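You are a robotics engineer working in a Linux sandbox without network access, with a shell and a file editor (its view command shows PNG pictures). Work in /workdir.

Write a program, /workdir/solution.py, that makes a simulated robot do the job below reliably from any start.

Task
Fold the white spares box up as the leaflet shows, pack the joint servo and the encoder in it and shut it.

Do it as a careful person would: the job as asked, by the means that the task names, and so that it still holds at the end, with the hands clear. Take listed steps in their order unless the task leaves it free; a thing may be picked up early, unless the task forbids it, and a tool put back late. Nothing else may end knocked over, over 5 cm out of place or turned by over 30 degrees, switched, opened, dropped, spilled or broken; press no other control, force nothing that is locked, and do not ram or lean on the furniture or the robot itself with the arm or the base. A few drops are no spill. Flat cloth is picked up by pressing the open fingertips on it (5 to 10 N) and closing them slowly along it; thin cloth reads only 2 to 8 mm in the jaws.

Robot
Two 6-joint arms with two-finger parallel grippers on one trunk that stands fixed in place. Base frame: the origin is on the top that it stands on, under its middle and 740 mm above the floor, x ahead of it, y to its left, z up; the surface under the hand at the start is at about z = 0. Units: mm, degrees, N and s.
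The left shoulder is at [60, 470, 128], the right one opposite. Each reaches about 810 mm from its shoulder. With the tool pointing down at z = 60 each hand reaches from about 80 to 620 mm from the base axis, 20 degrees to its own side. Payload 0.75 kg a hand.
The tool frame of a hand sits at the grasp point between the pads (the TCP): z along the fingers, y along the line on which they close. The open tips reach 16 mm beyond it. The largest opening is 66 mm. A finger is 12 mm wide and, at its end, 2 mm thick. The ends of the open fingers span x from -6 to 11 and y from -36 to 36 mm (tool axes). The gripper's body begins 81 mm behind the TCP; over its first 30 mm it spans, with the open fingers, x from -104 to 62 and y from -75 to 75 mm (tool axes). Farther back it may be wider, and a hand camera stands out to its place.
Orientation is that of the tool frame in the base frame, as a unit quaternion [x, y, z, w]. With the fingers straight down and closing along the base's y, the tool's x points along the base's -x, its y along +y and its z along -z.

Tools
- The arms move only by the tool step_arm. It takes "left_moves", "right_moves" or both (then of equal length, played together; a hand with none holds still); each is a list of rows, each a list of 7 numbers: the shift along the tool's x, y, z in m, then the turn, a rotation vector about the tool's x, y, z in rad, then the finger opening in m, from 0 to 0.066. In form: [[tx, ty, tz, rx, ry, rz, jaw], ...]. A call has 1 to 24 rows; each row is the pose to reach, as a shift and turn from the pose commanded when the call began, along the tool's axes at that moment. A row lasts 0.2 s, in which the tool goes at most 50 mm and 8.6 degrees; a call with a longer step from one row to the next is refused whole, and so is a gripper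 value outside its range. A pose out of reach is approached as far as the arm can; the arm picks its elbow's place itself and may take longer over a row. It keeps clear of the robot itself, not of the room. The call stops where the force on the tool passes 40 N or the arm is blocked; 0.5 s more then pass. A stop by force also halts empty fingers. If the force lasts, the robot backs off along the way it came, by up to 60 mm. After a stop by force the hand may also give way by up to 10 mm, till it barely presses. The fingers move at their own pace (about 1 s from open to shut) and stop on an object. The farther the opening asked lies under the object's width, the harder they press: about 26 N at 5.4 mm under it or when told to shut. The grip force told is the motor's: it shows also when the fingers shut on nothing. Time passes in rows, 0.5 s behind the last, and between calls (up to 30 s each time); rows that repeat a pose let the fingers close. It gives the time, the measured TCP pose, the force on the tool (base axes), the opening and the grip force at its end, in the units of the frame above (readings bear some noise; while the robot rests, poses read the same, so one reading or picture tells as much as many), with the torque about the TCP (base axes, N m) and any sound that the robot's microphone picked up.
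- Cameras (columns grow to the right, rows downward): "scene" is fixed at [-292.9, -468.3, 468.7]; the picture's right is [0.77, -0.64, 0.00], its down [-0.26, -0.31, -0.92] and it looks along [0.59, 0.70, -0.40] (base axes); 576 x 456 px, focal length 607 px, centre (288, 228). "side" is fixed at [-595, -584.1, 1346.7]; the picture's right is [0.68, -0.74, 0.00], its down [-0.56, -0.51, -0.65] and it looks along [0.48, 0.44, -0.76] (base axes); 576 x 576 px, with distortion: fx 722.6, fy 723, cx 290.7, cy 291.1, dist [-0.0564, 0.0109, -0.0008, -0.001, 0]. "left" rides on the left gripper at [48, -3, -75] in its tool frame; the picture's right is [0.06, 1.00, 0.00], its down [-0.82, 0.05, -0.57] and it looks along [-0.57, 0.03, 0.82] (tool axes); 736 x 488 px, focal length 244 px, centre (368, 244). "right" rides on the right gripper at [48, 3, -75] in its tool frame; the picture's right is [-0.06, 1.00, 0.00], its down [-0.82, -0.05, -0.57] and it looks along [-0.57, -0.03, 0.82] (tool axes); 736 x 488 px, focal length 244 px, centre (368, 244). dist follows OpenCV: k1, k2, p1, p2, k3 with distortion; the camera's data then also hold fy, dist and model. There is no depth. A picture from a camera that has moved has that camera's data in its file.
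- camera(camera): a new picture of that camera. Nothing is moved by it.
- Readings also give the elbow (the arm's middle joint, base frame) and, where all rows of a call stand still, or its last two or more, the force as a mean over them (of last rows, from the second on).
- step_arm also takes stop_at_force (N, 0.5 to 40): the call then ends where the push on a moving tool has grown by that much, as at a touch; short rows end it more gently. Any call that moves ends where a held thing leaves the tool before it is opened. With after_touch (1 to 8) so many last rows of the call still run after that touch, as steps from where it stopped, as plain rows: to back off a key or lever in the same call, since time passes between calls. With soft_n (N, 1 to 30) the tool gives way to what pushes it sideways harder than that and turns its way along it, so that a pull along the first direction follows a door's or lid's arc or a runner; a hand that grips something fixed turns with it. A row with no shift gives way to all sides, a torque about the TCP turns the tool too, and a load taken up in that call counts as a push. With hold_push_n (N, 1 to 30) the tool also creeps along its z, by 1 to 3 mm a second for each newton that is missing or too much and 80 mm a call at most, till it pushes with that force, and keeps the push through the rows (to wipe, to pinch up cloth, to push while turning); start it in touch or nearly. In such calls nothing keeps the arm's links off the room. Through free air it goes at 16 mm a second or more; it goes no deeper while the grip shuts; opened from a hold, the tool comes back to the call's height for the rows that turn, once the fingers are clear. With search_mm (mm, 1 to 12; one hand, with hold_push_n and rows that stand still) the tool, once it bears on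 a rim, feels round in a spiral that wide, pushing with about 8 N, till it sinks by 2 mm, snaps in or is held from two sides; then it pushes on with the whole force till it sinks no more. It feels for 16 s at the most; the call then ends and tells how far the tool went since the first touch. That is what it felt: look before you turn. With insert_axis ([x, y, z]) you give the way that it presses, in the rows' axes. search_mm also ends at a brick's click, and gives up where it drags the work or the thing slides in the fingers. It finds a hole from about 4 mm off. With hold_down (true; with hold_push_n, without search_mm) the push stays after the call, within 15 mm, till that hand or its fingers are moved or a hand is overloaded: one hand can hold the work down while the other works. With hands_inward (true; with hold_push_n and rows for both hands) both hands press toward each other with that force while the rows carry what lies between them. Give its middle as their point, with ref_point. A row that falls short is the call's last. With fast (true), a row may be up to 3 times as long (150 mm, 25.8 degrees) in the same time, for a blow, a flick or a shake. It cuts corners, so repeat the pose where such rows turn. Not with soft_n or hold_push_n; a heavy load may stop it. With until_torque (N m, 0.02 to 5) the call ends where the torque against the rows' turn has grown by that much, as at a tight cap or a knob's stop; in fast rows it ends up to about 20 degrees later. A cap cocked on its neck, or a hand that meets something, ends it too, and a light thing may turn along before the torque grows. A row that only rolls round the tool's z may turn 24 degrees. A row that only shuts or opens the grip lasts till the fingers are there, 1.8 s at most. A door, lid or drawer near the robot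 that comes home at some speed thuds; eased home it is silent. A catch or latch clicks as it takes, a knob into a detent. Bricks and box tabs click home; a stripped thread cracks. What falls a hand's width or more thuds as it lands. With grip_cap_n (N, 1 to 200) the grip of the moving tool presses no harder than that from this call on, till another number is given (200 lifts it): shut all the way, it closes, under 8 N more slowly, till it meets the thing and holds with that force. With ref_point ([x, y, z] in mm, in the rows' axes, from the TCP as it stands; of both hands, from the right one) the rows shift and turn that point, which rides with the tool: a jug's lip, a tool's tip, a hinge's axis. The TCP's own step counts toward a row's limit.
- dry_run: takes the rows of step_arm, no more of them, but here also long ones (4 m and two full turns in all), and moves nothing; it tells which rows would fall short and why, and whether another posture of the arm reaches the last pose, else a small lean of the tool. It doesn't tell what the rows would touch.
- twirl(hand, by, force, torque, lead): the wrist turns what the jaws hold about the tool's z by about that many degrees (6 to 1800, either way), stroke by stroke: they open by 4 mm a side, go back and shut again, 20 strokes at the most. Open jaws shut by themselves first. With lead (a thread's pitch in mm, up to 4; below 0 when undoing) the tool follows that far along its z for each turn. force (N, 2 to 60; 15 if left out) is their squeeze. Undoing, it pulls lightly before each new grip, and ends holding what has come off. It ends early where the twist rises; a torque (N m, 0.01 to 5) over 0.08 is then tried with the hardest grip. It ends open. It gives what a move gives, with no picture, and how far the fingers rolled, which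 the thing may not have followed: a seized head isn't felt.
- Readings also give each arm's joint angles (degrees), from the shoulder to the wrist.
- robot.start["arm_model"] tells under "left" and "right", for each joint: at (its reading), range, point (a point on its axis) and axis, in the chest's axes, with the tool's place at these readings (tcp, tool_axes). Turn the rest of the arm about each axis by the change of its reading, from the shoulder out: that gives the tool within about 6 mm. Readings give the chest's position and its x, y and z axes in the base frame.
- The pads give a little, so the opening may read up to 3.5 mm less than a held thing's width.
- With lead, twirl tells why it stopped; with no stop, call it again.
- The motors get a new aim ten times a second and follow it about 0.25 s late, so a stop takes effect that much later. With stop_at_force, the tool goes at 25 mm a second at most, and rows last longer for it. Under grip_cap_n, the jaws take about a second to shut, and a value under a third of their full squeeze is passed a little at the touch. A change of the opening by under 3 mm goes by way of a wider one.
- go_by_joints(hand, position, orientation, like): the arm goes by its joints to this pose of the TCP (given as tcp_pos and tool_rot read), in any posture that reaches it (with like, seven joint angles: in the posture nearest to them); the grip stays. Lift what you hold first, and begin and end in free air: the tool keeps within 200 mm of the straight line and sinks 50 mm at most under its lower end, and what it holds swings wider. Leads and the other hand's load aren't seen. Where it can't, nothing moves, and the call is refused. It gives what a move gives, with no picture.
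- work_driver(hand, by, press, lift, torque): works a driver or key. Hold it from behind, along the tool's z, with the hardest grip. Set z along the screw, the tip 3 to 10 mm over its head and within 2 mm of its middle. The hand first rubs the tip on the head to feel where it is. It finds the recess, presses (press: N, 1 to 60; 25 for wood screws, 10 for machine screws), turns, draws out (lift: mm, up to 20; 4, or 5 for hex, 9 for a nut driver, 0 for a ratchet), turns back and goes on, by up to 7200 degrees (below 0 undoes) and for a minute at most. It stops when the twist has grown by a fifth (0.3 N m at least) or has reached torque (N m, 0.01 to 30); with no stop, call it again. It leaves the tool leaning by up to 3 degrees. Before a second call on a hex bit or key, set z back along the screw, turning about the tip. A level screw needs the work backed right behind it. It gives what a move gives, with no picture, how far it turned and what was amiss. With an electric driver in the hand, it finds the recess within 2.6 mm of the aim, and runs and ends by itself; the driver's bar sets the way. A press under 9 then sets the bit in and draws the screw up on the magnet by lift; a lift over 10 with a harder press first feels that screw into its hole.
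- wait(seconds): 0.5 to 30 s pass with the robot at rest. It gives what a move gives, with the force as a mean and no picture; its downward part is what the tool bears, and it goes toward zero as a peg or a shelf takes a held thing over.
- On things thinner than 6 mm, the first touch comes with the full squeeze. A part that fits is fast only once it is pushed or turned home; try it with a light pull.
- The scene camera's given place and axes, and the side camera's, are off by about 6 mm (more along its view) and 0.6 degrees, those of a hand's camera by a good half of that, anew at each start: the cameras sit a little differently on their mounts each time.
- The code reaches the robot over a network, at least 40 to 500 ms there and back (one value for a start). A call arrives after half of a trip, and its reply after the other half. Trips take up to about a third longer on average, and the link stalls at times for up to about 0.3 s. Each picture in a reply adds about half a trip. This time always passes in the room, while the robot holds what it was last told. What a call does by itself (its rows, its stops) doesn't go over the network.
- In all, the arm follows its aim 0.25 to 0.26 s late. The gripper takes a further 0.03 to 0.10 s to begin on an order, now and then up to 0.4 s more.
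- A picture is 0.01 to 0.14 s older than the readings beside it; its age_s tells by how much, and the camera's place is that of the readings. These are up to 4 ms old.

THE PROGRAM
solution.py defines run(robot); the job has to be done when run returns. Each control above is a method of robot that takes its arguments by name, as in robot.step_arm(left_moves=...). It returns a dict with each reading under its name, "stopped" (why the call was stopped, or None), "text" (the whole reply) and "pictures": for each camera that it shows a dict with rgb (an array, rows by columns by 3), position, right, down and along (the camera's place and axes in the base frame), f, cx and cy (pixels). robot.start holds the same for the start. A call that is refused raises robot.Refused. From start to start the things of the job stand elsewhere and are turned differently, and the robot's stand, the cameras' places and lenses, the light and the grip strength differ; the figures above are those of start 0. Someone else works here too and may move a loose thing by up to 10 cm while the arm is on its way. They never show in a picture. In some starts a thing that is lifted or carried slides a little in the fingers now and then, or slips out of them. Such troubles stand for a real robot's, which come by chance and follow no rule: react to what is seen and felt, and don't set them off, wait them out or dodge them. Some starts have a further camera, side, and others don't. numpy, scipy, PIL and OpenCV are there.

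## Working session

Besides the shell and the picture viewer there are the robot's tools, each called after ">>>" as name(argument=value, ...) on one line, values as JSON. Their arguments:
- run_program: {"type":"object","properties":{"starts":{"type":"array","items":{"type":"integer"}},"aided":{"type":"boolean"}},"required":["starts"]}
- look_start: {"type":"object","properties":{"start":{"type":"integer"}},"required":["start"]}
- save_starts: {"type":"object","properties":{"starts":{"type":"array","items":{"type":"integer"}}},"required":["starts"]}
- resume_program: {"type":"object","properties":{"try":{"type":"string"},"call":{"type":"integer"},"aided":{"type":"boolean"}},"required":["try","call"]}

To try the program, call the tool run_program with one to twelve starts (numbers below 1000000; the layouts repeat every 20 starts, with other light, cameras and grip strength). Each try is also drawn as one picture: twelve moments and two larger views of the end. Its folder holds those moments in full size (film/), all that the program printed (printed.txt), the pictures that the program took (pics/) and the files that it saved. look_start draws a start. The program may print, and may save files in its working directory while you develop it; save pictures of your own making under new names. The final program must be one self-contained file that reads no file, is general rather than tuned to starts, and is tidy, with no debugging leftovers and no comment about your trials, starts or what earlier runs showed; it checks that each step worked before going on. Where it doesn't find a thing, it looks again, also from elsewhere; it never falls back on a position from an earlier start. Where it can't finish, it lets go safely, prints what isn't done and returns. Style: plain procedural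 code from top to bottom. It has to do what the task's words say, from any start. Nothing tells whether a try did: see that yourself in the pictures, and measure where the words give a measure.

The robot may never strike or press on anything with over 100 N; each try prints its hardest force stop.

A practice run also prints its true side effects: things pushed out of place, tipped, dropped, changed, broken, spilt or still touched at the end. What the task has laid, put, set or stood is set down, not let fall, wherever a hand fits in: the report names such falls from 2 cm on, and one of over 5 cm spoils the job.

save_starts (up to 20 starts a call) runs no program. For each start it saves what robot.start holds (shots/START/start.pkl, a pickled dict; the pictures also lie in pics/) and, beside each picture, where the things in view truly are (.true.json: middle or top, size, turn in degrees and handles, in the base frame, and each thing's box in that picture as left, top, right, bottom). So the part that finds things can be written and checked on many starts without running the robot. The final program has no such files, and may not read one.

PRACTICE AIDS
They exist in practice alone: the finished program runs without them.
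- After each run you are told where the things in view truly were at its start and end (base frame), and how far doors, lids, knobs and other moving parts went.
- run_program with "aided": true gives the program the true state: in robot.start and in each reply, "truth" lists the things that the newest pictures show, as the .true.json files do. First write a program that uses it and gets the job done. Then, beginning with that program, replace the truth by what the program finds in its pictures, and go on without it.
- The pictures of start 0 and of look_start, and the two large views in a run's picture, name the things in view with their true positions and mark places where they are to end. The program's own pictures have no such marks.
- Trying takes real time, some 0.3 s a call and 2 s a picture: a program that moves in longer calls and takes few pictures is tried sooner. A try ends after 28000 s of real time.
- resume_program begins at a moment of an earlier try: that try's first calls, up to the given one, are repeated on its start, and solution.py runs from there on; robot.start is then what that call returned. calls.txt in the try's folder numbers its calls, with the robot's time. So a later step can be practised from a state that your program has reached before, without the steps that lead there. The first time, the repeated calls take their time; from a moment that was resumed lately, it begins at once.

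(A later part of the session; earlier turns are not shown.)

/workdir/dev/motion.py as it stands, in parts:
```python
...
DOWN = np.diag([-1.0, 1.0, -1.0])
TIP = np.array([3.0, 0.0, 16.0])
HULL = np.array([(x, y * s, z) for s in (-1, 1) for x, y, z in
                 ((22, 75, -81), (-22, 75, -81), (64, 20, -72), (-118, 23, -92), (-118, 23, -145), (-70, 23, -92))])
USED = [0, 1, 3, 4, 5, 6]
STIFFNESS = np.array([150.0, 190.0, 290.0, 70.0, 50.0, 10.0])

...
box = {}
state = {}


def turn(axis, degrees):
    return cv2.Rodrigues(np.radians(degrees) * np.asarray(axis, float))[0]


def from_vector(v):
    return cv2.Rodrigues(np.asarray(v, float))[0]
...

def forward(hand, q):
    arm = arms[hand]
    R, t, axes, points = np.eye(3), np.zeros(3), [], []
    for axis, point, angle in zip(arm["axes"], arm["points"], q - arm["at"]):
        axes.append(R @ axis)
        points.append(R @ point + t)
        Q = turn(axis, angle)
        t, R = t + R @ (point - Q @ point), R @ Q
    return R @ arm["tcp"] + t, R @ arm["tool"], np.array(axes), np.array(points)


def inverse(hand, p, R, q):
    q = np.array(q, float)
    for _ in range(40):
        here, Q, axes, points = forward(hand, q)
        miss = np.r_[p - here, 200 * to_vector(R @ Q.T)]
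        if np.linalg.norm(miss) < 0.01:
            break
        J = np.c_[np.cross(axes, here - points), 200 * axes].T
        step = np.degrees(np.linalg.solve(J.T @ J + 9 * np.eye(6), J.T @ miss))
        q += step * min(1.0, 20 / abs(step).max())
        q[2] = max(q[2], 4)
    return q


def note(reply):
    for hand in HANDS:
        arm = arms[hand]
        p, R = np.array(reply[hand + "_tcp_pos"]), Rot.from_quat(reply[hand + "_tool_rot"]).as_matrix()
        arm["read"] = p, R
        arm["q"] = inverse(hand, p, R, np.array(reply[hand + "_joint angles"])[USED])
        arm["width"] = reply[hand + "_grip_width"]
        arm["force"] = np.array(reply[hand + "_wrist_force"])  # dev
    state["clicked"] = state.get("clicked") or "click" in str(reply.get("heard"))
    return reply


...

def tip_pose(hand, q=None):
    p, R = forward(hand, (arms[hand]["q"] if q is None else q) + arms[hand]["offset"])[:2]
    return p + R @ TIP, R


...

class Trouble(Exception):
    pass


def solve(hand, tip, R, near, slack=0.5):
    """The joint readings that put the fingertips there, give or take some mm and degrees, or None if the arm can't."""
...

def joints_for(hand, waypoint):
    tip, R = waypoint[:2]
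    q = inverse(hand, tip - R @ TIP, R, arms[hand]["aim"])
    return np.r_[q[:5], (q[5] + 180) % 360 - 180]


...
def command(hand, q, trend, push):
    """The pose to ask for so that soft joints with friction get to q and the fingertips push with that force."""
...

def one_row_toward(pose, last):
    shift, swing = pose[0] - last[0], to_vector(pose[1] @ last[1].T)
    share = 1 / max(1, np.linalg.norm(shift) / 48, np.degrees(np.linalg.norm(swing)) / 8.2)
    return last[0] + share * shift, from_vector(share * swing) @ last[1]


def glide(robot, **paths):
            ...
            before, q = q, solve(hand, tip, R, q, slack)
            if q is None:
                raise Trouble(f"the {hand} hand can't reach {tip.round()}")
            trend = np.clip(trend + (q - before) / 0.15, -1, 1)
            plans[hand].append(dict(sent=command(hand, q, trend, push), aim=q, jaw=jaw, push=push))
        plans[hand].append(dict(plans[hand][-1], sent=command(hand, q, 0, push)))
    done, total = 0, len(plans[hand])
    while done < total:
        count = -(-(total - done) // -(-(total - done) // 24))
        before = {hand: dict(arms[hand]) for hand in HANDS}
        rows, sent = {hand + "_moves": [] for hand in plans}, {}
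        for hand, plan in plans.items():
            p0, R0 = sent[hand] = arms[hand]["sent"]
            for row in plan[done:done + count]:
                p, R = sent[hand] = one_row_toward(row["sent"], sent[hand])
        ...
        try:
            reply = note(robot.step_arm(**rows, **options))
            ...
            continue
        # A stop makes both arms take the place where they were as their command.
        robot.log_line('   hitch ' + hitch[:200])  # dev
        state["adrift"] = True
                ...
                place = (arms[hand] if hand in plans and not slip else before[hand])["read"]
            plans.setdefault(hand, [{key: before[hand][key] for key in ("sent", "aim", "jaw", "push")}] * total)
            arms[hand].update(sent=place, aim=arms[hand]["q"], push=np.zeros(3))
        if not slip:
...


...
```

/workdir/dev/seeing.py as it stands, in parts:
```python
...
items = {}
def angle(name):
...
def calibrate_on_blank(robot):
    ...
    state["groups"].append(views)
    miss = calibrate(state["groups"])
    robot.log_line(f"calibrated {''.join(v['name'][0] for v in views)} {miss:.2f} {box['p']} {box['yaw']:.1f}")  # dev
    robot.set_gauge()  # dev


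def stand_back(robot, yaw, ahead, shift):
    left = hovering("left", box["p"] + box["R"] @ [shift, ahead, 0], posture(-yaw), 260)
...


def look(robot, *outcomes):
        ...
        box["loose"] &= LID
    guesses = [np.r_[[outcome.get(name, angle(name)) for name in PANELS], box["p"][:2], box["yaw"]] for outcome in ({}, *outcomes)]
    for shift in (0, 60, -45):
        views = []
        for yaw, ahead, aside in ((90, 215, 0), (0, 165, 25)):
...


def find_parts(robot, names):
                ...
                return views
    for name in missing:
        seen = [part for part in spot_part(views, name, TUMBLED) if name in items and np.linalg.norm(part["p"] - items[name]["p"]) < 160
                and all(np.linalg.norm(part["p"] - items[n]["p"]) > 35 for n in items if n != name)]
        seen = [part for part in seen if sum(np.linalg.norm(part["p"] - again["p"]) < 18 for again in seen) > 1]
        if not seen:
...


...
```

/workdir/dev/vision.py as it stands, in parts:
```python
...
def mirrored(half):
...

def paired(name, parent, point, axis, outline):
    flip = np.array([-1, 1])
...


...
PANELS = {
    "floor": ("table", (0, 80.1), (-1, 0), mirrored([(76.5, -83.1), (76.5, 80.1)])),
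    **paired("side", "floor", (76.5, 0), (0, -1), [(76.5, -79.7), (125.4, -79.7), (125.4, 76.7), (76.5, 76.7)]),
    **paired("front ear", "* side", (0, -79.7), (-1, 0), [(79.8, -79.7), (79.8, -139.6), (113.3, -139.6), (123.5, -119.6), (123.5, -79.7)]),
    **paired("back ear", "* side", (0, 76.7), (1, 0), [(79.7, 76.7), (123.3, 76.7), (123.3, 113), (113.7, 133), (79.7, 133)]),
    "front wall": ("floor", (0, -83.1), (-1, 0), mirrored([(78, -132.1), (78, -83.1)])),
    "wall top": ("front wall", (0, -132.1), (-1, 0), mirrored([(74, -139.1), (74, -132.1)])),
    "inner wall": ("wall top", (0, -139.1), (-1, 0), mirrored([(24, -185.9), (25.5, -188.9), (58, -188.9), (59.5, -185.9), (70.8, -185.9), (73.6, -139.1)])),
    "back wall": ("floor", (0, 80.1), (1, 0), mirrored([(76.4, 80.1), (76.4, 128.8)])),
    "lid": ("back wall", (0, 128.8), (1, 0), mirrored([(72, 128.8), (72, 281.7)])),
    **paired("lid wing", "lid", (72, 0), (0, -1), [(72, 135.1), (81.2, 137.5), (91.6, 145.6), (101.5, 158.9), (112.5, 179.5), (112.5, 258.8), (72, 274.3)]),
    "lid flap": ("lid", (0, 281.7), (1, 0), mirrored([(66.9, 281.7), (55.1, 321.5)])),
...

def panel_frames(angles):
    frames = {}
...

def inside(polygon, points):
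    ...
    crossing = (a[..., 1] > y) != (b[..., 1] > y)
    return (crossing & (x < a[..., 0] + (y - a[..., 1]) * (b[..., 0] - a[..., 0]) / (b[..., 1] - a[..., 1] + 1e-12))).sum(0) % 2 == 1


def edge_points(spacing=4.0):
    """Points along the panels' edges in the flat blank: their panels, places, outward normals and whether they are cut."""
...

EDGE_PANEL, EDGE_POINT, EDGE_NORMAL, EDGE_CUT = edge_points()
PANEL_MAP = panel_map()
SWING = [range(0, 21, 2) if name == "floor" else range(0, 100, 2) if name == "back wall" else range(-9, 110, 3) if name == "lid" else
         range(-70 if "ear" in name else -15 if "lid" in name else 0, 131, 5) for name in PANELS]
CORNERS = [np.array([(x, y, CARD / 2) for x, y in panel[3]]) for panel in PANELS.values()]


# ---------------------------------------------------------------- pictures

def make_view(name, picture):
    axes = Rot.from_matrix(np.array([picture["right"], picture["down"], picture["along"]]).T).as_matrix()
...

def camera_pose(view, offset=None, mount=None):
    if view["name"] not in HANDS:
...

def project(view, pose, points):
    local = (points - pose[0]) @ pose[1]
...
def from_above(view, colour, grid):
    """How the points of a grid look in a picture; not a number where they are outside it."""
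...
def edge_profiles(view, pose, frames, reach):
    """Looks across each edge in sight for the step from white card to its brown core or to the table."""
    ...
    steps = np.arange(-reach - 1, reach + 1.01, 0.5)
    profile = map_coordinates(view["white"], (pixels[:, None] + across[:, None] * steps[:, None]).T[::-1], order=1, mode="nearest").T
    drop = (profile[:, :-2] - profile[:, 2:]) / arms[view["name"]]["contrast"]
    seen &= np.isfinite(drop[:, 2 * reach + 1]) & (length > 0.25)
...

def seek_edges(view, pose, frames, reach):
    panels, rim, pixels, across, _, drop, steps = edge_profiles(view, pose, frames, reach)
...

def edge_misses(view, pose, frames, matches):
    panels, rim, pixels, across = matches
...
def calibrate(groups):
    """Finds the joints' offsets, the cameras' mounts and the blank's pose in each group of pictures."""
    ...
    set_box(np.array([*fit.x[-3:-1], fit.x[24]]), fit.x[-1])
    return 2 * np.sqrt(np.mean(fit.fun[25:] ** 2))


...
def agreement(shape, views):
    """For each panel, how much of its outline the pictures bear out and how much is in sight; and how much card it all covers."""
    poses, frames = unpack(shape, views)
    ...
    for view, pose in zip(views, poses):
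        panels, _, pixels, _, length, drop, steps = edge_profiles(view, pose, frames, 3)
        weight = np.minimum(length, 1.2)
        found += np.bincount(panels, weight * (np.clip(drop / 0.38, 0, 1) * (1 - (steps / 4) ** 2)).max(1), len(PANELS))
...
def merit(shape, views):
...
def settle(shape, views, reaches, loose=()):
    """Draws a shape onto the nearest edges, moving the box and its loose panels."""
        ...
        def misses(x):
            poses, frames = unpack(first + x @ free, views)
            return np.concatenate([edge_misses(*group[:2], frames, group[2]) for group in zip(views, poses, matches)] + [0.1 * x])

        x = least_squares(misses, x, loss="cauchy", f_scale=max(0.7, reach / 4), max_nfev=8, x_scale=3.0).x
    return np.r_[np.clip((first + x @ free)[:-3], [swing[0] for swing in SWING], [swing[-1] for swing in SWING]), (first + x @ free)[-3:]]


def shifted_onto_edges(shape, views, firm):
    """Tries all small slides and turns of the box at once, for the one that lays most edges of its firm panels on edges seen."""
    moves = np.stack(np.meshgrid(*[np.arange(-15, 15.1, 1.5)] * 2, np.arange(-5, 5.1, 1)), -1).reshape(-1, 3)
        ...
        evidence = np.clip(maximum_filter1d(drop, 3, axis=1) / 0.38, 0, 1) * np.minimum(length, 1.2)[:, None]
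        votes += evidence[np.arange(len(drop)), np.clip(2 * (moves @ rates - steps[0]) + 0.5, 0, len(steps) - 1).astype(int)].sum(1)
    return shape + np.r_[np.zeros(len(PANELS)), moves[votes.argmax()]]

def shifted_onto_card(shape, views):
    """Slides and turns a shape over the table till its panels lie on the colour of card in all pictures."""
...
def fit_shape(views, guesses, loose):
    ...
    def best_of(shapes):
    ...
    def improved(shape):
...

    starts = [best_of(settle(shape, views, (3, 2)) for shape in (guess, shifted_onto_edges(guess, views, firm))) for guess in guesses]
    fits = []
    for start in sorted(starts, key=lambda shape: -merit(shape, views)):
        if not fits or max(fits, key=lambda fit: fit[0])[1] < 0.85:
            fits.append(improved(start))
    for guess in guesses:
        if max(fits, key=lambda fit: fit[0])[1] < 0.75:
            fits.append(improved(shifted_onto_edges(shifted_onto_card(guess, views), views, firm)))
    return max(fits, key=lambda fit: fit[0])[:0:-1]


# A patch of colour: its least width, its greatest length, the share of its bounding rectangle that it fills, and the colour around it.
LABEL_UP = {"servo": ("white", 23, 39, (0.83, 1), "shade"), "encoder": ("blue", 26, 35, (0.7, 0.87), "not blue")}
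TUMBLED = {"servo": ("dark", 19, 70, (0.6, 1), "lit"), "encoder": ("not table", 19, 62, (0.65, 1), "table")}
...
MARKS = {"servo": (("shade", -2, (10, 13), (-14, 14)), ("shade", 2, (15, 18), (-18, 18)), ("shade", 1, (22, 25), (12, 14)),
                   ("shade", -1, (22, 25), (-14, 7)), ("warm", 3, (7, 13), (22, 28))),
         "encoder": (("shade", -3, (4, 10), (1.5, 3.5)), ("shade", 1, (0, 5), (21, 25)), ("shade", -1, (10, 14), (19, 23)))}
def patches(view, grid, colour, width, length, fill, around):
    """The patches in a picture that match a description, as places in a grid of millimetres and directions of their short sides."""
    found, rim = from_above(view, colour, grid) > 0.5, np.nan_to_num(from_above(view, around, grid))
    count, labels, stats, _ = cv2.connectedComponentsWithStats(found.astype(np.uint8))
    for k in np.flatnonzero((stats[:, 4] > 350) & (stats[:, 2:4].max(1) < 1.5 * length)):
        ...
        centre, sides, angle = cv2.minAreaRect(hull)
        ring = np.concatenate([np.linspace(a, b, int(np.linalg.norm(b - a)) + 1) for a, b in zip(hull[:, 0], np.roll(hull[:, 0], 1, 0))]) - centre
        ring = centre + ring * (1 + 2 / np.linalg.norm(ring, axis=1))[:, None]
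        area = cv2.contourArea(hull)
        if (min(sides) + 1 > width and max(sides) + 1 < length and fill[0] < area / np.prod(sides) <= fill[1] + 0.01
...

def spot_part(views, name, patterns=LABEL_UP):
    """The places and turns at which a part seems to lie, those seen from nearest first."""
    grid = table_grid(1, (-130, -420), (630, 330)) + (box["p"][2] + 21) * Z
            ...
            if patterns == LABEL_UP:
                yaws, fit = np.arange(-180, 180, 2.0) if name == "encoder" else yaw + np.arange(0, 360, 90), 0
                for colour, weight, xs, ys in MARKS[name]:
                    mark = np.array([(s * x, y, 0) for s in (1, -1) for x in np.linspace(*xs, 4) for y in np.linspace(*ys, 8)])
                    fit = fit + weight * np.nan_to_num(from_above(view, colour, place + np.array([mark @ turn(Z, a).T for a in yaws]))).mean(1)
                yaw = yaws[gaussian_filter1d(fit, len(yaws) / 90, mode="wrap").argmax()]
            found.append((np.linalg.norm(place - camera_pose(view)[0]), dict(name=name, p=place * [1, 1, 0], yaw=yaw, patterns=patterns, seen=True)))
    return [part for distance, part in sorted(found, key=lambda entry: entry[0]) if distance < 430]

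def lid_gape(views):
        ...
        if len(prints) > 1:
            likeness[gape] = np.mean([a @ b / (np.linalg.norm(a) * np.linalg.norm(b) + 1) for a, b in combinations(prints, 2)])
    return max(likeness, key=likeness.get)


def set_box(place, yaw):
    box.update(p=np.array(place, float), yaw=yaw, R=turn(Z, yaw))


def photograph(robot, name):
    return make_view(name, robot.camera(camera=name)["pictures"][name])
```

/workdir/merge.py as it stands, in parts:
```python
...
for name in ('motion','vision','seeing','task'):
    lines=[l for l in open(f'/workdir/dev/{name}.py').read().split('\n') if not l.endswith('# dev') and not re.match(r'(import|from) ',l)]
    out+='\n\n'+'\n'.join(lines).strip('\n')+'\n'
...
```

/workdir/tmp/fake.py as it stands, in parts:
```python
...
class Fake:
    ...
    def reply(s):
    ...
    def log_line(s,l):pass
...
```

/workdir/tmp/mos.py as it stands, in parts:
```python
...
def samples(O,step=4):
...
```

```bash
cd /workdir; grep -c "spots" runs/06[12]*/log.txt; grep -l "\[25, 90\]" runs/06*/log.txt; grep -n -B3 -A6 "hitch row" runs/062_start110/log.txt | cut -c1-260; cat dev/clear.py; cat dev/harness.py
```

```text
runs/061_start14/log.txt:0
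runs/061_start17/log.txt:2
runs/061_start2/log.txt:0
runs/061_start7/log.txt:12
runs/061_start9/log.txt:2
runs/062_start100/log.txt:2
runs/062_start101/log.txt:2
runs/062_start102/log.txt:3
runs/062_start103/log.txt:2
runs/062_start105/log.txt:2
runs/062_start108/log.txt:2
runs/062_start110/log.txt:2
runs/062_start111/log.txt:1
runs/062_start112/log.txt:2
runs/062_start113/log.txt:1
runs/062_start114/log.txt:2
runs/062_start115/log.txt:1
runs/061_start7/log.txt
20-[68] spotted encoder [ 123.1 -221. ] -92 err[ 1.4 -0.6] 2
21-[74] look 0.99 1s [199.3 117.6  24.8] err[ 0.1 -0.1 -0. ]  | 
22-spots {'left': array([  0, 150]), 'right': array([   0, -110])}
23:   hitch row 14 (row 14: the arm would meet the robot's body; short by 6.0 mm and 1.0 degrees)
24:   hitch row 1 (row 1: the arm would meet the robot's body; short by 9.0 mm and 0.0 degrees)
25-[88] look 0.99 1s [196.5 122.1  24.5] err[-0.1  0.1 -0.3]  | box[196 122  25   0]
26-spots {'left': array([  0, 130]), 'right': array([   0, -130])}
27-[90] dragged l[ -0.5 129.1   4.6] err[-0.5 -0.9  0.6] F[-6.  3.  6.] w0.0 r[  -1.9 -133.9    2.9] err[-1.9 -3.9 -1.1] F[ 0. -2.  9.] w0.0 | box[222  46   9   0]
"""offline clearance model (design aid)"""
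from task import *
from scipy.spatial import cKDTree
def boxpts(lo,hi,d=6):
    ax=[np.linspace(a,b,max(2,int((b-a)/d)+1)) for a,b in zip(lo,hi)]
    G=np.stack(np.meshgrid(*ax,indexing='ij'),-1).reshape(-1,3)
    return G[(np.isclose(G,lo)|np.isclose(G,hi)).any(1)]
def grip_parts(jaw):
    f=[]
    for z in np.arange(16,-82,-4.):
        d=16-z
        q=boxpts((-3-.19*d,jaw/2,z),(9+.13*d,jaw/2+2+.364*d,z+.01),4);f+=[q,q*[1,-1,1]]
    cyl=np.array([(30*np.cos(a),30*np.sin(a),z) for a in np.arange(0,6.28,.25) for z in np.arange(-215,-110,6)])
    return dict(finger=np.vstack(f),rail=boxpts((-22,-75,-110),(22,75,-81)),cam=boxpts((22,-20,-97),(64,20,-72)),d405=boxpts((-118,-23,-145),(-22,23,-92)),body=cyl)
def hand_pts(hand,wp,q=None):
    tip,R,jaw=wp[:3];P={k:tip-R@TIP+v@R.T for k,v in grip_parts(jaw).items()}
    if q is not None:
        pts=forward(hand,q)[3];w=tip-R@TIP-200*R[:,2];a=pts[2];d=(a-w)/np.linalg.norm(a-w);e1=np.cross(d,Z);e1/=np.linalg.norm(e1);e2=np.cross(d,e1)
        P['arm']=np.array([w+d*s+30*(np.cos(t)*e1+np.sin(t)*e2) for s in np.arange(-20,250,8) for t in np.arange(0,6.28,.3)])
    return P
def panel_pts(angles,d=4):
    o={}
    for n,(R,t) in panel_frames(angles).items():
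        ol=np.array(PANELS[n][3],float);g=np.stack(np.meshgrid(np.arange(ol[:,0].min()+.01,ol[:,0].max(),d),np.arange(ol[:,1].min()+.01,ol[:,1].max(),d)),-1).reshape(-1,2)
        g=np.vstack([g[inside(ol,g)]]+[a+(b-a)*np.linspace(0,1,20)[:,None] for a,b in zip(ol,np.roll(ol,-1,0))])
        o[n]=box['p']+(np.c_[g,np.full(len(g),1.5)]@R.T+t)@box['R'].T
    return o
def pole():
    a=[(48*np.cos(t),48*np.sin(t),z) for t in np.arange(0,6.28,.15) for z in np.arange(0,45,6)]
    a+=[(38*np.cos(t),38*np.sin(t),z) for t in np.arange(0,6.28,.15) for z in np.arange(45,120,6)]
    a+=[(-140*s+25*np.cos(t),25*np.sin(t),80+530*s) for t in np.arange(0,6.28,.2) for s in np.arange(0,1,.015)]
    return {'pole':np.array(a)}
def gap(A,B):
    best=(1e9,'')
    for kb,b in B.items():
        T=cKDTree(b)
        for ka,a in A.items():
            best=min(best,(T.query(a)[0].min(),f'{ka}-{kb}'))
    return f'{best[1]} {best[0]:.0f}'
def report(label,angles=None,**wps):
    P={};o=label+': '
    for h,wp in wps.items():
        q=inverse(h,wp[0]-wp[1]@TIP,wp[1],arms[h]["aim"]);q[5]=(q[5]+180)%360-180;q=solve(h,wp[0],wp[1],q)
        P[h]=hand_pts(h,wp,q);body={k:v for k,v in P[h].items() if k!='finger'};allp=np.vstack(list(P[h].values()))
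        o+=f"{h[0]}[q {'NO' if q is None else q.round().astype(int)} {gap(P[h],pole())} zmin {min(v[:,2].min() for v in body.values()):.0f} leaf {(allp[:,0]-.51*allp[:,2]).max():.0f}"
        if angles is not None: o+=' '+gap(body,panel_pts(angles))+' '+gap({'finger':P[h]['finger']},{k:v for k,v in panel_pts(angles).items() if k!='floor'})
        o+='] '
    if len(P)==2: o+=gap(P['left'],P['right'])
    print(o)
import pickle,time,numpy as np,os,copy
np.set_printoptions(precision=1,suppress=True,linewidth=200)
SHORT={'right side':'RS','left side':'LS','right front ear':'RFE','left front ear':'LFE','right back ear':'RBE','left back ear':'LBE','front wall':'FW','wall top':'WT','inner wall':'IW','back wall':'BW','lid':'LID','lid flap':'FL','right lid wing':'RW','left lid wing':'LW'}
class Rec:
    def __init__(s,robot,M,n0=0):
        s.robot=robot;s.shown={};s.start=robot.start;s.Refused=robot.Refused;s.n=n0;s.M=M;s.t0=time.time();s.truth=robot.start.get('truth',[]);s.t=robot.start.get('t',0);s.log=[];s.marks={};s.known={t['name']:t for t in s.truth}
    def __getattr__(s,name):
        f=getattr(s.robot,name)
        def call(*a,**k):
            r=f(*a,**k);s.n+=1;s.t=r.get('t',s.t)
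            if r.get('truth'): s.truth=r['truth'];s.known.update({t['name']:t for t in s.truth})
            if r.get('heard'): s.log_line(f"   [{s.n}] heard {r['heard']}")
            if name=='camera':
                os.makedirs('cams',exist_ok=True)
                pickle.dump(dict(name=k.get('camera'),pic=r['pictures'][k.get('camera')],truth=r.get('truth'),known=s.known,state=s.snapshot()),open(f'cams/{s.n:04d}.pkl','wb'))
            return r
        return call
    def snapshot(s): return {'arms':s.M.arms,'box':s.M.box,'items':s.M.items,'state':{k:v for k,v in s.M.state.items() if k!='groups'}}
    def mark(s):
        s.marks[s.n]=pickle.dumps(s.snapshot());pickle.dump(s.marks,open('marks.pkl','wb'))
    def check(s,name):
        s.mark();s.log_line(f'== {name}: call {s.n}, t {s.t:.0f}, real {time.time()-s.t0:.0f}')
    def load(s,run,n):
        import glob
        f=glob.glob(f'/workdir/runs/{run}*/ck_{n}.pkl')
        d=pickle.load(open(f[0],'rb')) if f else pickle.loads(pickle.load(open(glob.glob(f'/workdir/runs/{run}*/marks.pkl')[0],'rb'))[n])
        for k,v in d.items(): getattr(s.M,k).clear();getattr(s.M,k).update(v)
        s.n=n
        for a in s.M.arms.values(): a.setdefault('push',np.zeros(3))
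    def angles(s):
        o=[]
        for t in s.truth:
            n=t['name'].replace('white spares box ','')
            if n in('encoder','joint servo'):
                v=np.array([*t['centre'],t['yaw'],t['tilt']])
                if abs(v-s.shown.get(n,0)).max()>2: o.append(f'{n[-5:]}{v.astype(int)}');s.shown[n]=v
            if n in SHORT and abs(t['now']-s.shown.get(n,0))>=1.5: o.append(f"{SHORT[n]}={t['now']:.0f}");s.shown[n]=t['now']
            if n=='white spares box':
                v=np.array([*t['centre'][:2],t['yaw'],t['tilt']])
                if abs(v-s.shown.get(n,0)).max()>1.5: o.insert(0,f'box{v.astype(int)}');s.shown[n]=v
        return ' '.join(o)
    def say(s,label,*hands):
        M=s.M;o=''
        for h in hands:
            p=(M.tip_pose(h)[0]-M.box['p'])@M.box['R'];a=(M.tip_pose(h,M.arms[h]['aim'])[0]-M.box['p'])@M.box['R']
            o+=f" {h[0]}{p} err{p-a} F{(M.arms[h]['force']@M.box['R']).round(0)} w{M.arms[h]['width']}"
        s.log_line(f'[{s.n}] {label}{o} | {s.angles()}')
    def dump(s): pickle.dump(s.log,open('log.pkl','wb'))
    def true_pose(s):
        T={t['name'].replace('white spares box ',''):t for t in s.truth}
        b=T['white spares box'];ys=[]
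        for n,off in(('right side',-90),('left side',90),('front wall',180),('back wall',0)):
            if n in T: ys.append((np.degrees(np.arctan2(T[n]['axis'][1],T[n]['axis'][0]))-off+180)%360-180)
        yaw=np.mean(ys+[b['yaw']]);R=s.M.turn(s.M.Z,yaw)
        ps=[np.array(b['centre'])+R@[0,1.5,0]]
        for n,c in(('right side',(76.5,-1.5)),('left side',(-76.5,-1.5)),('front wall',(0,-83.1)),('back wall',(0,80.1))):
            if n in T: ps.append(np.array(T[n]['pivot'])-R@[*c,0])
        return np.mean(ps,0)*[1,1,0],yaw
    def set_gauge(s):
        if not s.truth: return
        M=s.M;p,yaw=s.true_pose();R=M.turn(M.Z,M.box['yaw']-yaw);M.state['gauge']=(R,M.box['p']-R@p)
        s.log_line(f"gauge {M.box['p']-p} {M.box['yaw']-yaw:.1f}")
    def before_fit(s,guesses,tray):
        s.t1=time.process_time();os.makedirs('cams',exist_ok=True);pickle.dump((guesses,tray),open(f'cams/{s.n:04d}.guess','wb'))
    def after_fit(s,shape,share):
        M=s.M;N=list(M.PANELS);o=f'[{s.n}] look {share:.2f} {time.process_time()-s.t1:.0f}s {shape[-3:]}'
        if s.truth and 'gauge' in M.state:
            p,yaw=s.true_pose();R,t=M.state['gauge'];A=s.true_angles()
            T=np.r_[[A.get(n,0) for n in N],(R@p+t)[:2],yaw+np.degrees(np.arctan2(R[1,0],R[0,0]))];e=shape-T
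            o+=f' err{e[-3:]} '+' '.join(f'{SHORT.get(n,"T")}{T[k]:.0f}{e[k]:+.0f}' for k,n in enumerate(N) if abs(e[k])>3)+' | '+s.angles()
        else: o+=' '+' '.join(f'{SHORT.get(n,"T")}{shape[k]:.0f}' for k,n in enumerate(N) if abs(shape[k]-M.box['angles'].get(n,0))>2)
        s.log_line(o)
    def spotted(s,part):
        M=s.M;o=f"[{s.n}] spotted {part['name']} {part['p'][:2]} {part['yaw']:.0f}"+' TUMBLED'*(part['patterns']!=M.LABEL_UP)
        t=s.known.get('joint servo' if part['name']=='servo' else 'encoder')
        if t and 'gauge' in M.state:
            R,sh=M.state['gauge'];yaw=t['yaw']+np.degrees(np.arctan2(R[1,0],R[0,0]))
            p=R@t['centre']+sh+M.turn(M.Z,yaw)@[0,-5 if part['name']=='servo' else -3,0]
            o+=f" err{(part['p']-p)[:2]} {(part['yaw']-yaw+180)%360-180:.0f}"
        s.log_line(o)
    def log_line(s,line):
        with open('log.txt','a') as f: f.write(line+'\n')
    def true_angles(s): return {n:s.known['white spares box '+n]['now'] for n in SHORT if 'white spares box '+n in s.known}
    def ang(s,name): return s.known['white spares box '+name]['now']
    def dry(s,label,**paths):
        M=s.M;rows={};n=max(len(p) for p in paths.values())
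        for h,path in paths.items():
            p0,R0=M.arms[h]['sent'];q=M.arms[h]['aim'];rows[h+'_moves']=[]
            for k in range(n):
                tip,R,jaw=path[min(k,len(path)-1)][:3]
                q=M.inverse(h,tip-R@M.TIP,R,q);p=tip-R@M.TIP
                rows[h+'_moves'].append([*map(float,(p-p0)@R0/1000),*map(float,M.to_vector(R0.T@R)),jaw/1000])
        r=s.robot.dry_run(**rows);s.n+=1
        print(label,'->',r['text'][:150].replace('\n',' | '))
```

```bash
cd /workdir; cp -r dev dev_0530; cp solution.py tmp/solution_063.py; awk '{n=length($0); if(n>120)a++; if(n>130)b++; if(n>140)c++} END{print a,b,c}' solution.py; python - <<'EOF'
import ast,re,collections
src=open('/workdir/solution.py').read()
tree=ast.parse(src)
names=collections.Counter(n.id for n in ast.walk(tree) if isinstance(n,ast.Name) and isinstance(n.ctx,ast.Load))
for n in tree.body:
    if isinstance(n,ast.FunctionDef):
        if names[n.name]==0: print('unused fn',n.name)
        if not ast.get_docstring(n): print('no doc',n.name,n.end_lineno-n.lineno+1,end='; ')
        loads={m.id for m in ast.walk(n) if isinstance(m,ast.Name) and isinstance(m.ctx,ast.Load)}
        for m in ast.walk(n):
            if isinstance(m,ast.Name) and isinstance(m.ctx,ast.Store) and m.id not in loads and m.id!='_': print('\nUNUSED var',n.name,m.id)
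            if isinstance(m,ast.arg) and m.arg not in loads: print('\nUNUSED arg',n.name,m.arg)
    elif isinstance(n,ast.Assign):
        for t in ast.walk(n.targets[0]):
            if isinstance(t,ast.Name) and names[t.id]==0: print('\nunused const',t.id)
    elif isinstance(n,(ast.Import,ast.ImportFrom)):
        for a in n.names:
            if names[a.asname or a.name]==0: print('\nunused import',a.name)
EOF
for s in 215 216; do cat runs/063_start$s/printed.txt; done
```

```text
68 27 12
no doc turn 2; no doc from_vector 2; no doc to_vector 2; no doc forward 9; no doc inverse 12; no doc note 9; no doc set_up_arms 15; no doc tip_pose 3; no doc joints_for 4; no doc one_row_toward 4; no doc move 2; no doc pause 2; no doc mirrored 2; no doc paired 4; no doc panel_frames 7; no doc inside 5; no doc make_view 9; no doc camera_pose 10; no doc project 8; no doc table_grid 3; no doc stacked_frames 2; no doc seek_edges 6; no doc edge_misses 4; no doc seen_from_box 3; 
UNUSED var agreement pixels
no doc merit 3; 
UNUSED var patches count
no doc set_box 2; no doc photograph 2; no doc angle 2; no doc in_box 2; no doc parked 2; 
UNUSED var calibrate_on_blank miss
no doc stand_back 7; no doc spoke 2; no doc other 2; no doc go_above 5; no doc work_place 2; no doc way_to_work_place 3; no doc in_the_way 3; no doc is_packed 4; no doc bring_to_work_place 15; no doc fold_side 27; no doc fold_ears 22; no doc fold_front_wall 47; no doc raise_back_wall 13; no doc fold_wings 6; no doc fold_flap 4; no doc shut_lid 33; no doc between 2; no doc goals_of 2; no doc look_at_all 4; no doc side_up 2; no doc both 2; no doc work_through 15; no doc set_out 9; no doc run 14; setting the servo aside: the servo isn't in the fingers
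The box is folded, packed and shut.
while trying to pack the servo: the servo isn't in the fingers
The box is folded, packed and shut.
```

```bash
cd /workdir; cat > tmp/tidy1.py <<'EOF'
import re
def edit(name,pairs):
    p=f'/workdir/dev/{name}.py';s=open(p).read()
    for a,b in pairs:
        assert s.count(a)==1,(name,s.count(a),a)
        s=s.replace(a,b)
    open(p,'w').write(s)
def doc(sig,text): return (sig+'\n',sig+'\n    """'+text+'"""\n')

edit('motion',[
('''TIP = np.array([3.0, 0.0, 16.0])
HULL =''','''# In the tool's frame: the middle between the fingertips, and the outermost corners of the gripper and its cameras.
TIP = np.array([3.0, 0.0, 16.0])
HULL ='''),
('''USED = [0, 1, 3, 4, 5, 6]
''','''# The six joints that move, of the seven that are read, and their stiffness in N m a radian.
USED = [0, 1, 3, 4, 5, 6]
'''),
('''state = {}


def turn''','''state = {}


class Trouble(Exception):
    """A move or a look did not go as planned."""


def turn'''),
('''class Trouble(Exception):
    pass


''',''),
doc('def forward(hand, q):',"The tool's place and turn at these joint angles, and the joints' axes and points."),
doc('def inverse(hand, p, R, q):',"The joint angles, sought from q, that bring the tool to a place and turn."),
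doc('def note(reply):',"Keeps the readings of a reply."),
doc('def tip_pose(hand, q=None):',"Where the fingertips truly are at these joint readings, or at the present ones."),
doc('def joints_for(hand, waypoint):',"The joint angles for a waypoint, with the wrist's roll nearest to its middle."),
doc('def one_row_toward(pose, last):',"As much of the way from the last pose to this one as a row may go."),
('''            plans.setdefault(hand, [{key: before[hand][key] for key in ("sent", "aim", "jaw", "push")}] * total)
''','''            plans.setdefault(hand, [{key: before[hand][key] for key in ("sent", "aim", "jaw", "push")}] * total)
'''),
('''        count = -(-(total - done) // -(-(total - done) // 24))
''','''        calls = np.ceil((total - done) / 24)
        count = int(np.ceil((total - done) / calls))
'''),
('''        # A stop makes both arms take the place where they were as their command.
''','''        # A stop makes both arms take the place where they were as their command. Card that slides from a pinch is no reason to end.
'''.replace(" Card that slides from a pinch is no reason to end.","\n        # If the stop only tells that something has left the fingers, the path goes on; its caller checks the grip.")),
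])

edit('vision',[
('''    **paired("side", "floor", (76.5, 0), (0, -1), [(76.5, -79.7), (125.4, -79.7), (125.4, 76.7), (76.5, 76.7)]),
    **paired("front ear", "* side", (0, -79.7), (-1, 0), [(79.8, -79.7), (79.8, -139.6), (113.3, -139.6), (123.5, -119.6), (123.5, -79.7)]),
    **paired("back ear", "* side", (0, 76.7), (1, 0), [(79.7, 76.7), (123.3, 76.7), (123.3, 113), (113.7, 133), (79.7, 133)]),
''','''    **paired("side", "floor", (76.5, 0), (0, -1), [(76.5, -79.7), (125.4, -79.7), (125.4, 76.7), (76.5, 76.7)]),
    **paired("front ear", "* side", (0, -79.7), (-1, 0),
             [(79.8, -79.7), (79.8, -139.6), (113.3, -139.6), (123.5, -119.6), (123.5, -79.7)]),
    **paired("back ear", "* side", (0, 76.7), (1, 0), [(79.7, 76.7), (123.3, 76.7), (123.3, 113), (113.7, 133), (79.7, 133)]),
'''),
('''(-1, 0), mirrored([(24, -185.9), (25.5''','''(-1, 0),
                   mirrored([(24, -185.9), (25.5'''),
('''(0, -1), [(72, 135.1), (81.2''','''(0, -1),
             [(72, 135.1), (81.2'''),
doc('def paired(name, parent, point, axis, outline):',"A panel on the right of the box and its mirror image on the left."),
doc('def panel_frames(angles):',"For each panel, the turn and shift that take it from the flat blank to its place at these folds."),
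('''    return (crossing & (x < a[..., 0] + (y - a[..., 1]) * (b[..., 0] - a[..., 0]) / (b[..., 1] - a[..., 1] + 1e-12))).sum(0) % 2 == 1
''','''    where = a[..., 0] + (y - a[..., 1]) * (b[..., 0] - a[..., 0]) / (b[..., 1] - a[..., 1] + 1e-12)
    return (crossing & (x < where)).sum(0) % 2 == 1
'''),
('''EDGE_PANEL, EDGE_POINT, EDGE_NORMAL, EDGE_CUT = edge_points()
''','''def swing_of(name):
    """The angles at which a panel is sought in the pictures."""
    special = {"floor": range(0, 21, 2), "back wall": range(0, 100, 2), "lid": range(-9, 110, 3)}
    return special.get(name, range(-70 if "ear" in name else -15 if "lid" in name else 0, 131, 5))


EDGE_PANEL, EDGE_POINT, EDGE_NORMAL, EDGE_CUT = edge_points()
'''),
('''SWING = [range(0, 21, 2) if name == "floor" else range(0, 100, 2) if name == "back wall" else range(-9, 110, 3) if name == "lid" else
         range(-70 if "ear" in name else -15 if "lid" in name else 0, 131, 5) for name in PANELS]
''','''SWING = [swing_of(name) for name in PANELS]
'''),
('''# ---------------------------------------------------------------- pictures

def make_view''','''def set_box(place, yaw):
    box.update(p=np.array(place, float), yaw=yaw, R=turn(Z, yaw))


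# ---------------------------------------------------------------- pictures

def photograph(robot, name):
    return make_view(name, robot.camera(camera=name)["pictures"][name])


def make_view'''),
('''

def set_box(place, yaw):
    box.update(p=np.array(place, float), yaw=yaw, R=turn(Z, yaw))


def photograph(robot, name):
    return make_view(name, robot.camera(camera=name)["pictures"][name])
''' ,'@@END@@') if False else ('''    return max(likeness, key=likeness.get)


def set_box(place, yaw):
    box.update(p=np.array(place, float), yaw=yaw, R=turn(Z, yaw))


def photograph(robot, name):
    return make_view(name, robot.camera(camera=name)["pictures"][name])
''','''    return max(likeness, key=likeness.get)
'''),
doc('def camera_pose(view, offset=None, mount=None):',"A camera's place and axes; for a hand's camera, corrected by the joints' offsets and by its mount."),
doc('def project(view, pose, points):',"The pixels of some points, and whether they lie in the picture."),
('''    profile = map_coordinates(view["white"], (pixels[:, None] + across[:, None] * steps[:, None]).T[::-1], order=1, mode="nearest").T
''','''    samples = pixels[:, None] + across[:, None] * steps[:, None]
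    profile = map_coordinates(view["white"], samples.T[::-1], order=1, mode="nearest").T
'''),
doc('def seek_edges(view, pose, frames, reach):',"Matches points on the model's edges with the sharpest edge of the picture within so many pixels."),
doc('def edge_misses(view, pose, frames, matches):',"By how many pixels the model's edges miss their matches."),
('''    """For each panel, how much of its outline the pictures bear out and how much is in sight; and how much card it all covers."""''',
 '''    """How much of each panel's outline the pictures bear out, how much is in sight, and how much card the shape covers."""'''),
('''        panels, _, pixels, _, length, drop, steps = edge_profiles(view, pose, frames, 3)
''','''        panels, *_, length, drop, steps = edge_profiles(view, pose, frames, 3)
'''),
('''            return np.concatenate([edge_misses(*group[:2], frames, group[2]) for group in zip(views, poses, matches)] + [0.1 * x])
''','''            found = [edge_misses(view, pose, frames, match) for view, pose, match in zip(views, poses, matches)]
            return np.concatenate(found + [0.1 * x])
'''),
('''    return np.r_[np.clip((first + x @ free)[:-3], [swing[0] for swing in SWING], [swing[-1] for swing in SWING]), (first + x @ free)[-3:]]
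''','''    shape = first + x @ free
    return np.r_[np.clip(shape[:-3], [swing[0] for swing in SWING], [swing[-1] for swing in SWING]), shape[-3:]]
'''),
('''    """Tries all small slides and turns of the box at once, for the one that lays most edges of its firm panels on edges seen."""''',
 '''    """Of all small slides and turns of a shape, takes the one that lays most edges of its firm panels on edges seen."""'''),
('''        votes += evidence[np.arange(len(drop)), np.clip(2 * (moves @ rates - steps[0]) + 0.5, 0, len(steps) - 1).astype(int)].sum(1)
''','''        landing = np.clip(2 * (moves @ rates - steps[0]) + 0.5, 0, len(steps) - 1).astype(int)
        votes += evidence[np.arange(len(drop)), landing].sum(1)
'''),
('''    starts = [best_of(settle(shape, views, (3, 2)) for shape in (guess, shifted_onto_edges(guess, views, firm))) for guess in guesses]
    fits = []
    for start in sorted(starts, key=lambda shape: -merit(shape, views)):
        if not fits or max(fits, key=lambda fit: fit[0])[1] < 0.85:
            fits.append(improved(start))
    for guess in guesses:
        if max(fits, key=lambda fit: fit[0])[1] < 0.75:
            fits.append(improved(shifted_onto_edges(shifted_onto_card(guess, views), views, firm)))
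    return max(fits, key=lambda fit: fit[0])[:0:-1]

''','''    def best_fit():
        _, share, shape = max(fits, key=lambda fit: fit[0])
        return shape, share

    seeds = [best_of(settle(shape, views, (3, 2)) for shape in (guess, shifted_onto_edges(guess, views, firm)))
             for guess in guesses]
    fits = []
    for seed in sorted(seeds, key=lambda shape: -merit(shape, views)):
        if not fits or best_fit()[1] < 0.85:
            fits.append(improved(seed))
    for guess in guesses:
        if best_fit()[1] < 0.75:
            fits.append(improved(shifted_onto_edges(shifted_onto_card(guess, views), views, firm)))
    return best_fit()

'''),
('''# A patch of colour: its least width, its greatest length, the share of its bounding rectangle that it fills, and the colour around it.
''','''# A part's patch: its colour, least width and greatest length, the share of its rectangle that it fills, and the colour around it.
'''),
('''    """The patches in a picture that match a description, as places in a grid of millimetres and directions of their short sides."""''',
 '''    """The patches that match a description, as places in a grid of millimetres and directions of their short sides."""'''),
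('''    count, labels, stats, _ = cv2''','''    _, labels, stats, _ = cv2'''),
('''        ring = np.concatenate([np.linspace(a, b, int(np.linalg.norm(b - a)) + 1) for a, b in zip(hull[:, 0], np.roll(hull[:, 0], 1, 0))]) - centre
''','''        ring = np.concatenate([np.linspace(a, b, int(np.linalg.norm(b - a)) + 1)
                               for a, b in zip(hull[:, 0], np.roll(hull[:, 0], 1, 0))]) - centre
'''),
('''def spot_part(views, name, patterns=LABEL_UP):
''','''def heading_of(view, name, place, yaws):
    """The one of some turns at which the marks of a part fit a picture best."""
    fit = 0
    for colour, weight, xs, ys in MARKS[name]:
        mark = np.array([(s * x, y, 0) for s in (1, -1) for x in np.linspace(*xs, 4) for y in np.linspace(*ys, 8)])
        turned = np.array([mark @ turn(Z, yaw).T for yaw in yaws])
        fit = fit + weight * np.nan_to_num(from_above(view, colour, place + turned)).mean(1)
    return yaws[gaussian_filter1d(fit, len(yaws) / 90, mode="wrap").argmax()]


def spot_part(views, name, patterns=LABEL_UP):
'''),
('''                yaws, fit = np.arange(-180, 180, 2.0) if name == "encoder" else yaw + np.arange(0, 360, 90), 0
                for colour, weight, xs, ys in MARKS[name]:
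                    mark = np.array([(s * x, y, 0) for s in (1, -1) for x in np.linspace(*xs, 4) for y in np.linspace(*ys, 8)])
                    fit = fit + weight * np.nan_to_num(from_above(view, colour, place + np.array([mark @ turn(Z, a).T for a in yaws]))).mean(1)
                yaw = yaws[gaussian_filter1d(fit, len(yaws) / 90, mode="wrap").argmax()]
            found.append((np.linalg.norm(place - camera_pose(view)[0]), dict(name=name, p=place * [1, 1, 0], yaw=yaw, patterns=patterns, seen=True)))
''','''                yaws = np.arange(-180, 180, 2.0) if name == "encoder" else yaw + np.arange(0, 360, 90)
                yaw = heading_of(view, name, place, yaws)
            part = dict(name=name, p=place * [1, 1, 0], yaw=yaw, patterns=patterns, seen=True)
            found.append((np.linalg.norm(place - camera_pose(view)[0]), part))
'''),
('''            likeness[gape] = np.mean([a @ b / (np.linalg.norm(a) * np.linalg.norm(b) + 1) for a, b in combinations(prints, 2)])
''','''            likeness[gape] = np.mean([a @ b / (np.linalg.norm(a) * np.linalg.norm(b) + 1) for a, b in combinations(prints, 2)])
'''),
])

edit('seeing',[
('''    miss = calibrate(state["groups"])
    robot.log_line(f"calibrated {''.join(v['name'][0] for v in views)} {miss:.2f} {box['p']} {box['yaw']:.1f}")  # dev
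''','''    calibrate(state["groups"])
    robot.log_line(f"calibrated {''.join(v['name'][0] for v in views)} {box['p']} {box['yaw']:.1f}")  # dev
'''),
doc('def stand_back(robot, yaw, ahead, shift):',"Raises both hands to where their cameras see the whole box."),
('''    guesses = [np.r_[[outcome.get(name, angle(name)) for name in PANELS], box["p"][:2], box["yaw"]] for outcome in ({}, *outcomes)]
''','''    guesses = [np.r_[[outcome.get(name, angle(name)) for name in PANELS], box["p"][:2], box["yaw"]]
               for outcome in ({}, *outcomes)]
'''),
('''    for name in missing:
        seen = [part for part in spot_part(views, name, TUMBLED) if name in items and np.linalg.norm(part["p"] - items[name]["p"]) < 160
                and all(np.linalg.norm(part["p"] - items[n]["p"]) > 35 for n in items if n != name)]
''','''    # A part that shows no label may have tumbled over. Then two pictures must agree on it, near where it last was.
    for name in missing:
        seen = [part for part in spot_part(views, name, TUMBLED)
                if name in items and np.linalg.norm(part["p"] - items[name]["p"]) < 160
                and all(np.linalg.norm(part["p"] - items[n]["p"]) > 35 for n in items if n != name)]
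'''),
])
edit('vision',[('''    return 2 * np.sqrt(np.mean(fit.fun[25:] ** 2))
''','')])
EOF
python tmp/tidy1.py && awk 'length($0)>130 && $0 !~ /# dev$/ {print FILENAME": "FNR": "length($0)}' dev/motion.py dev/vision.py dev/seeing.py
```

```text
(no output)
```

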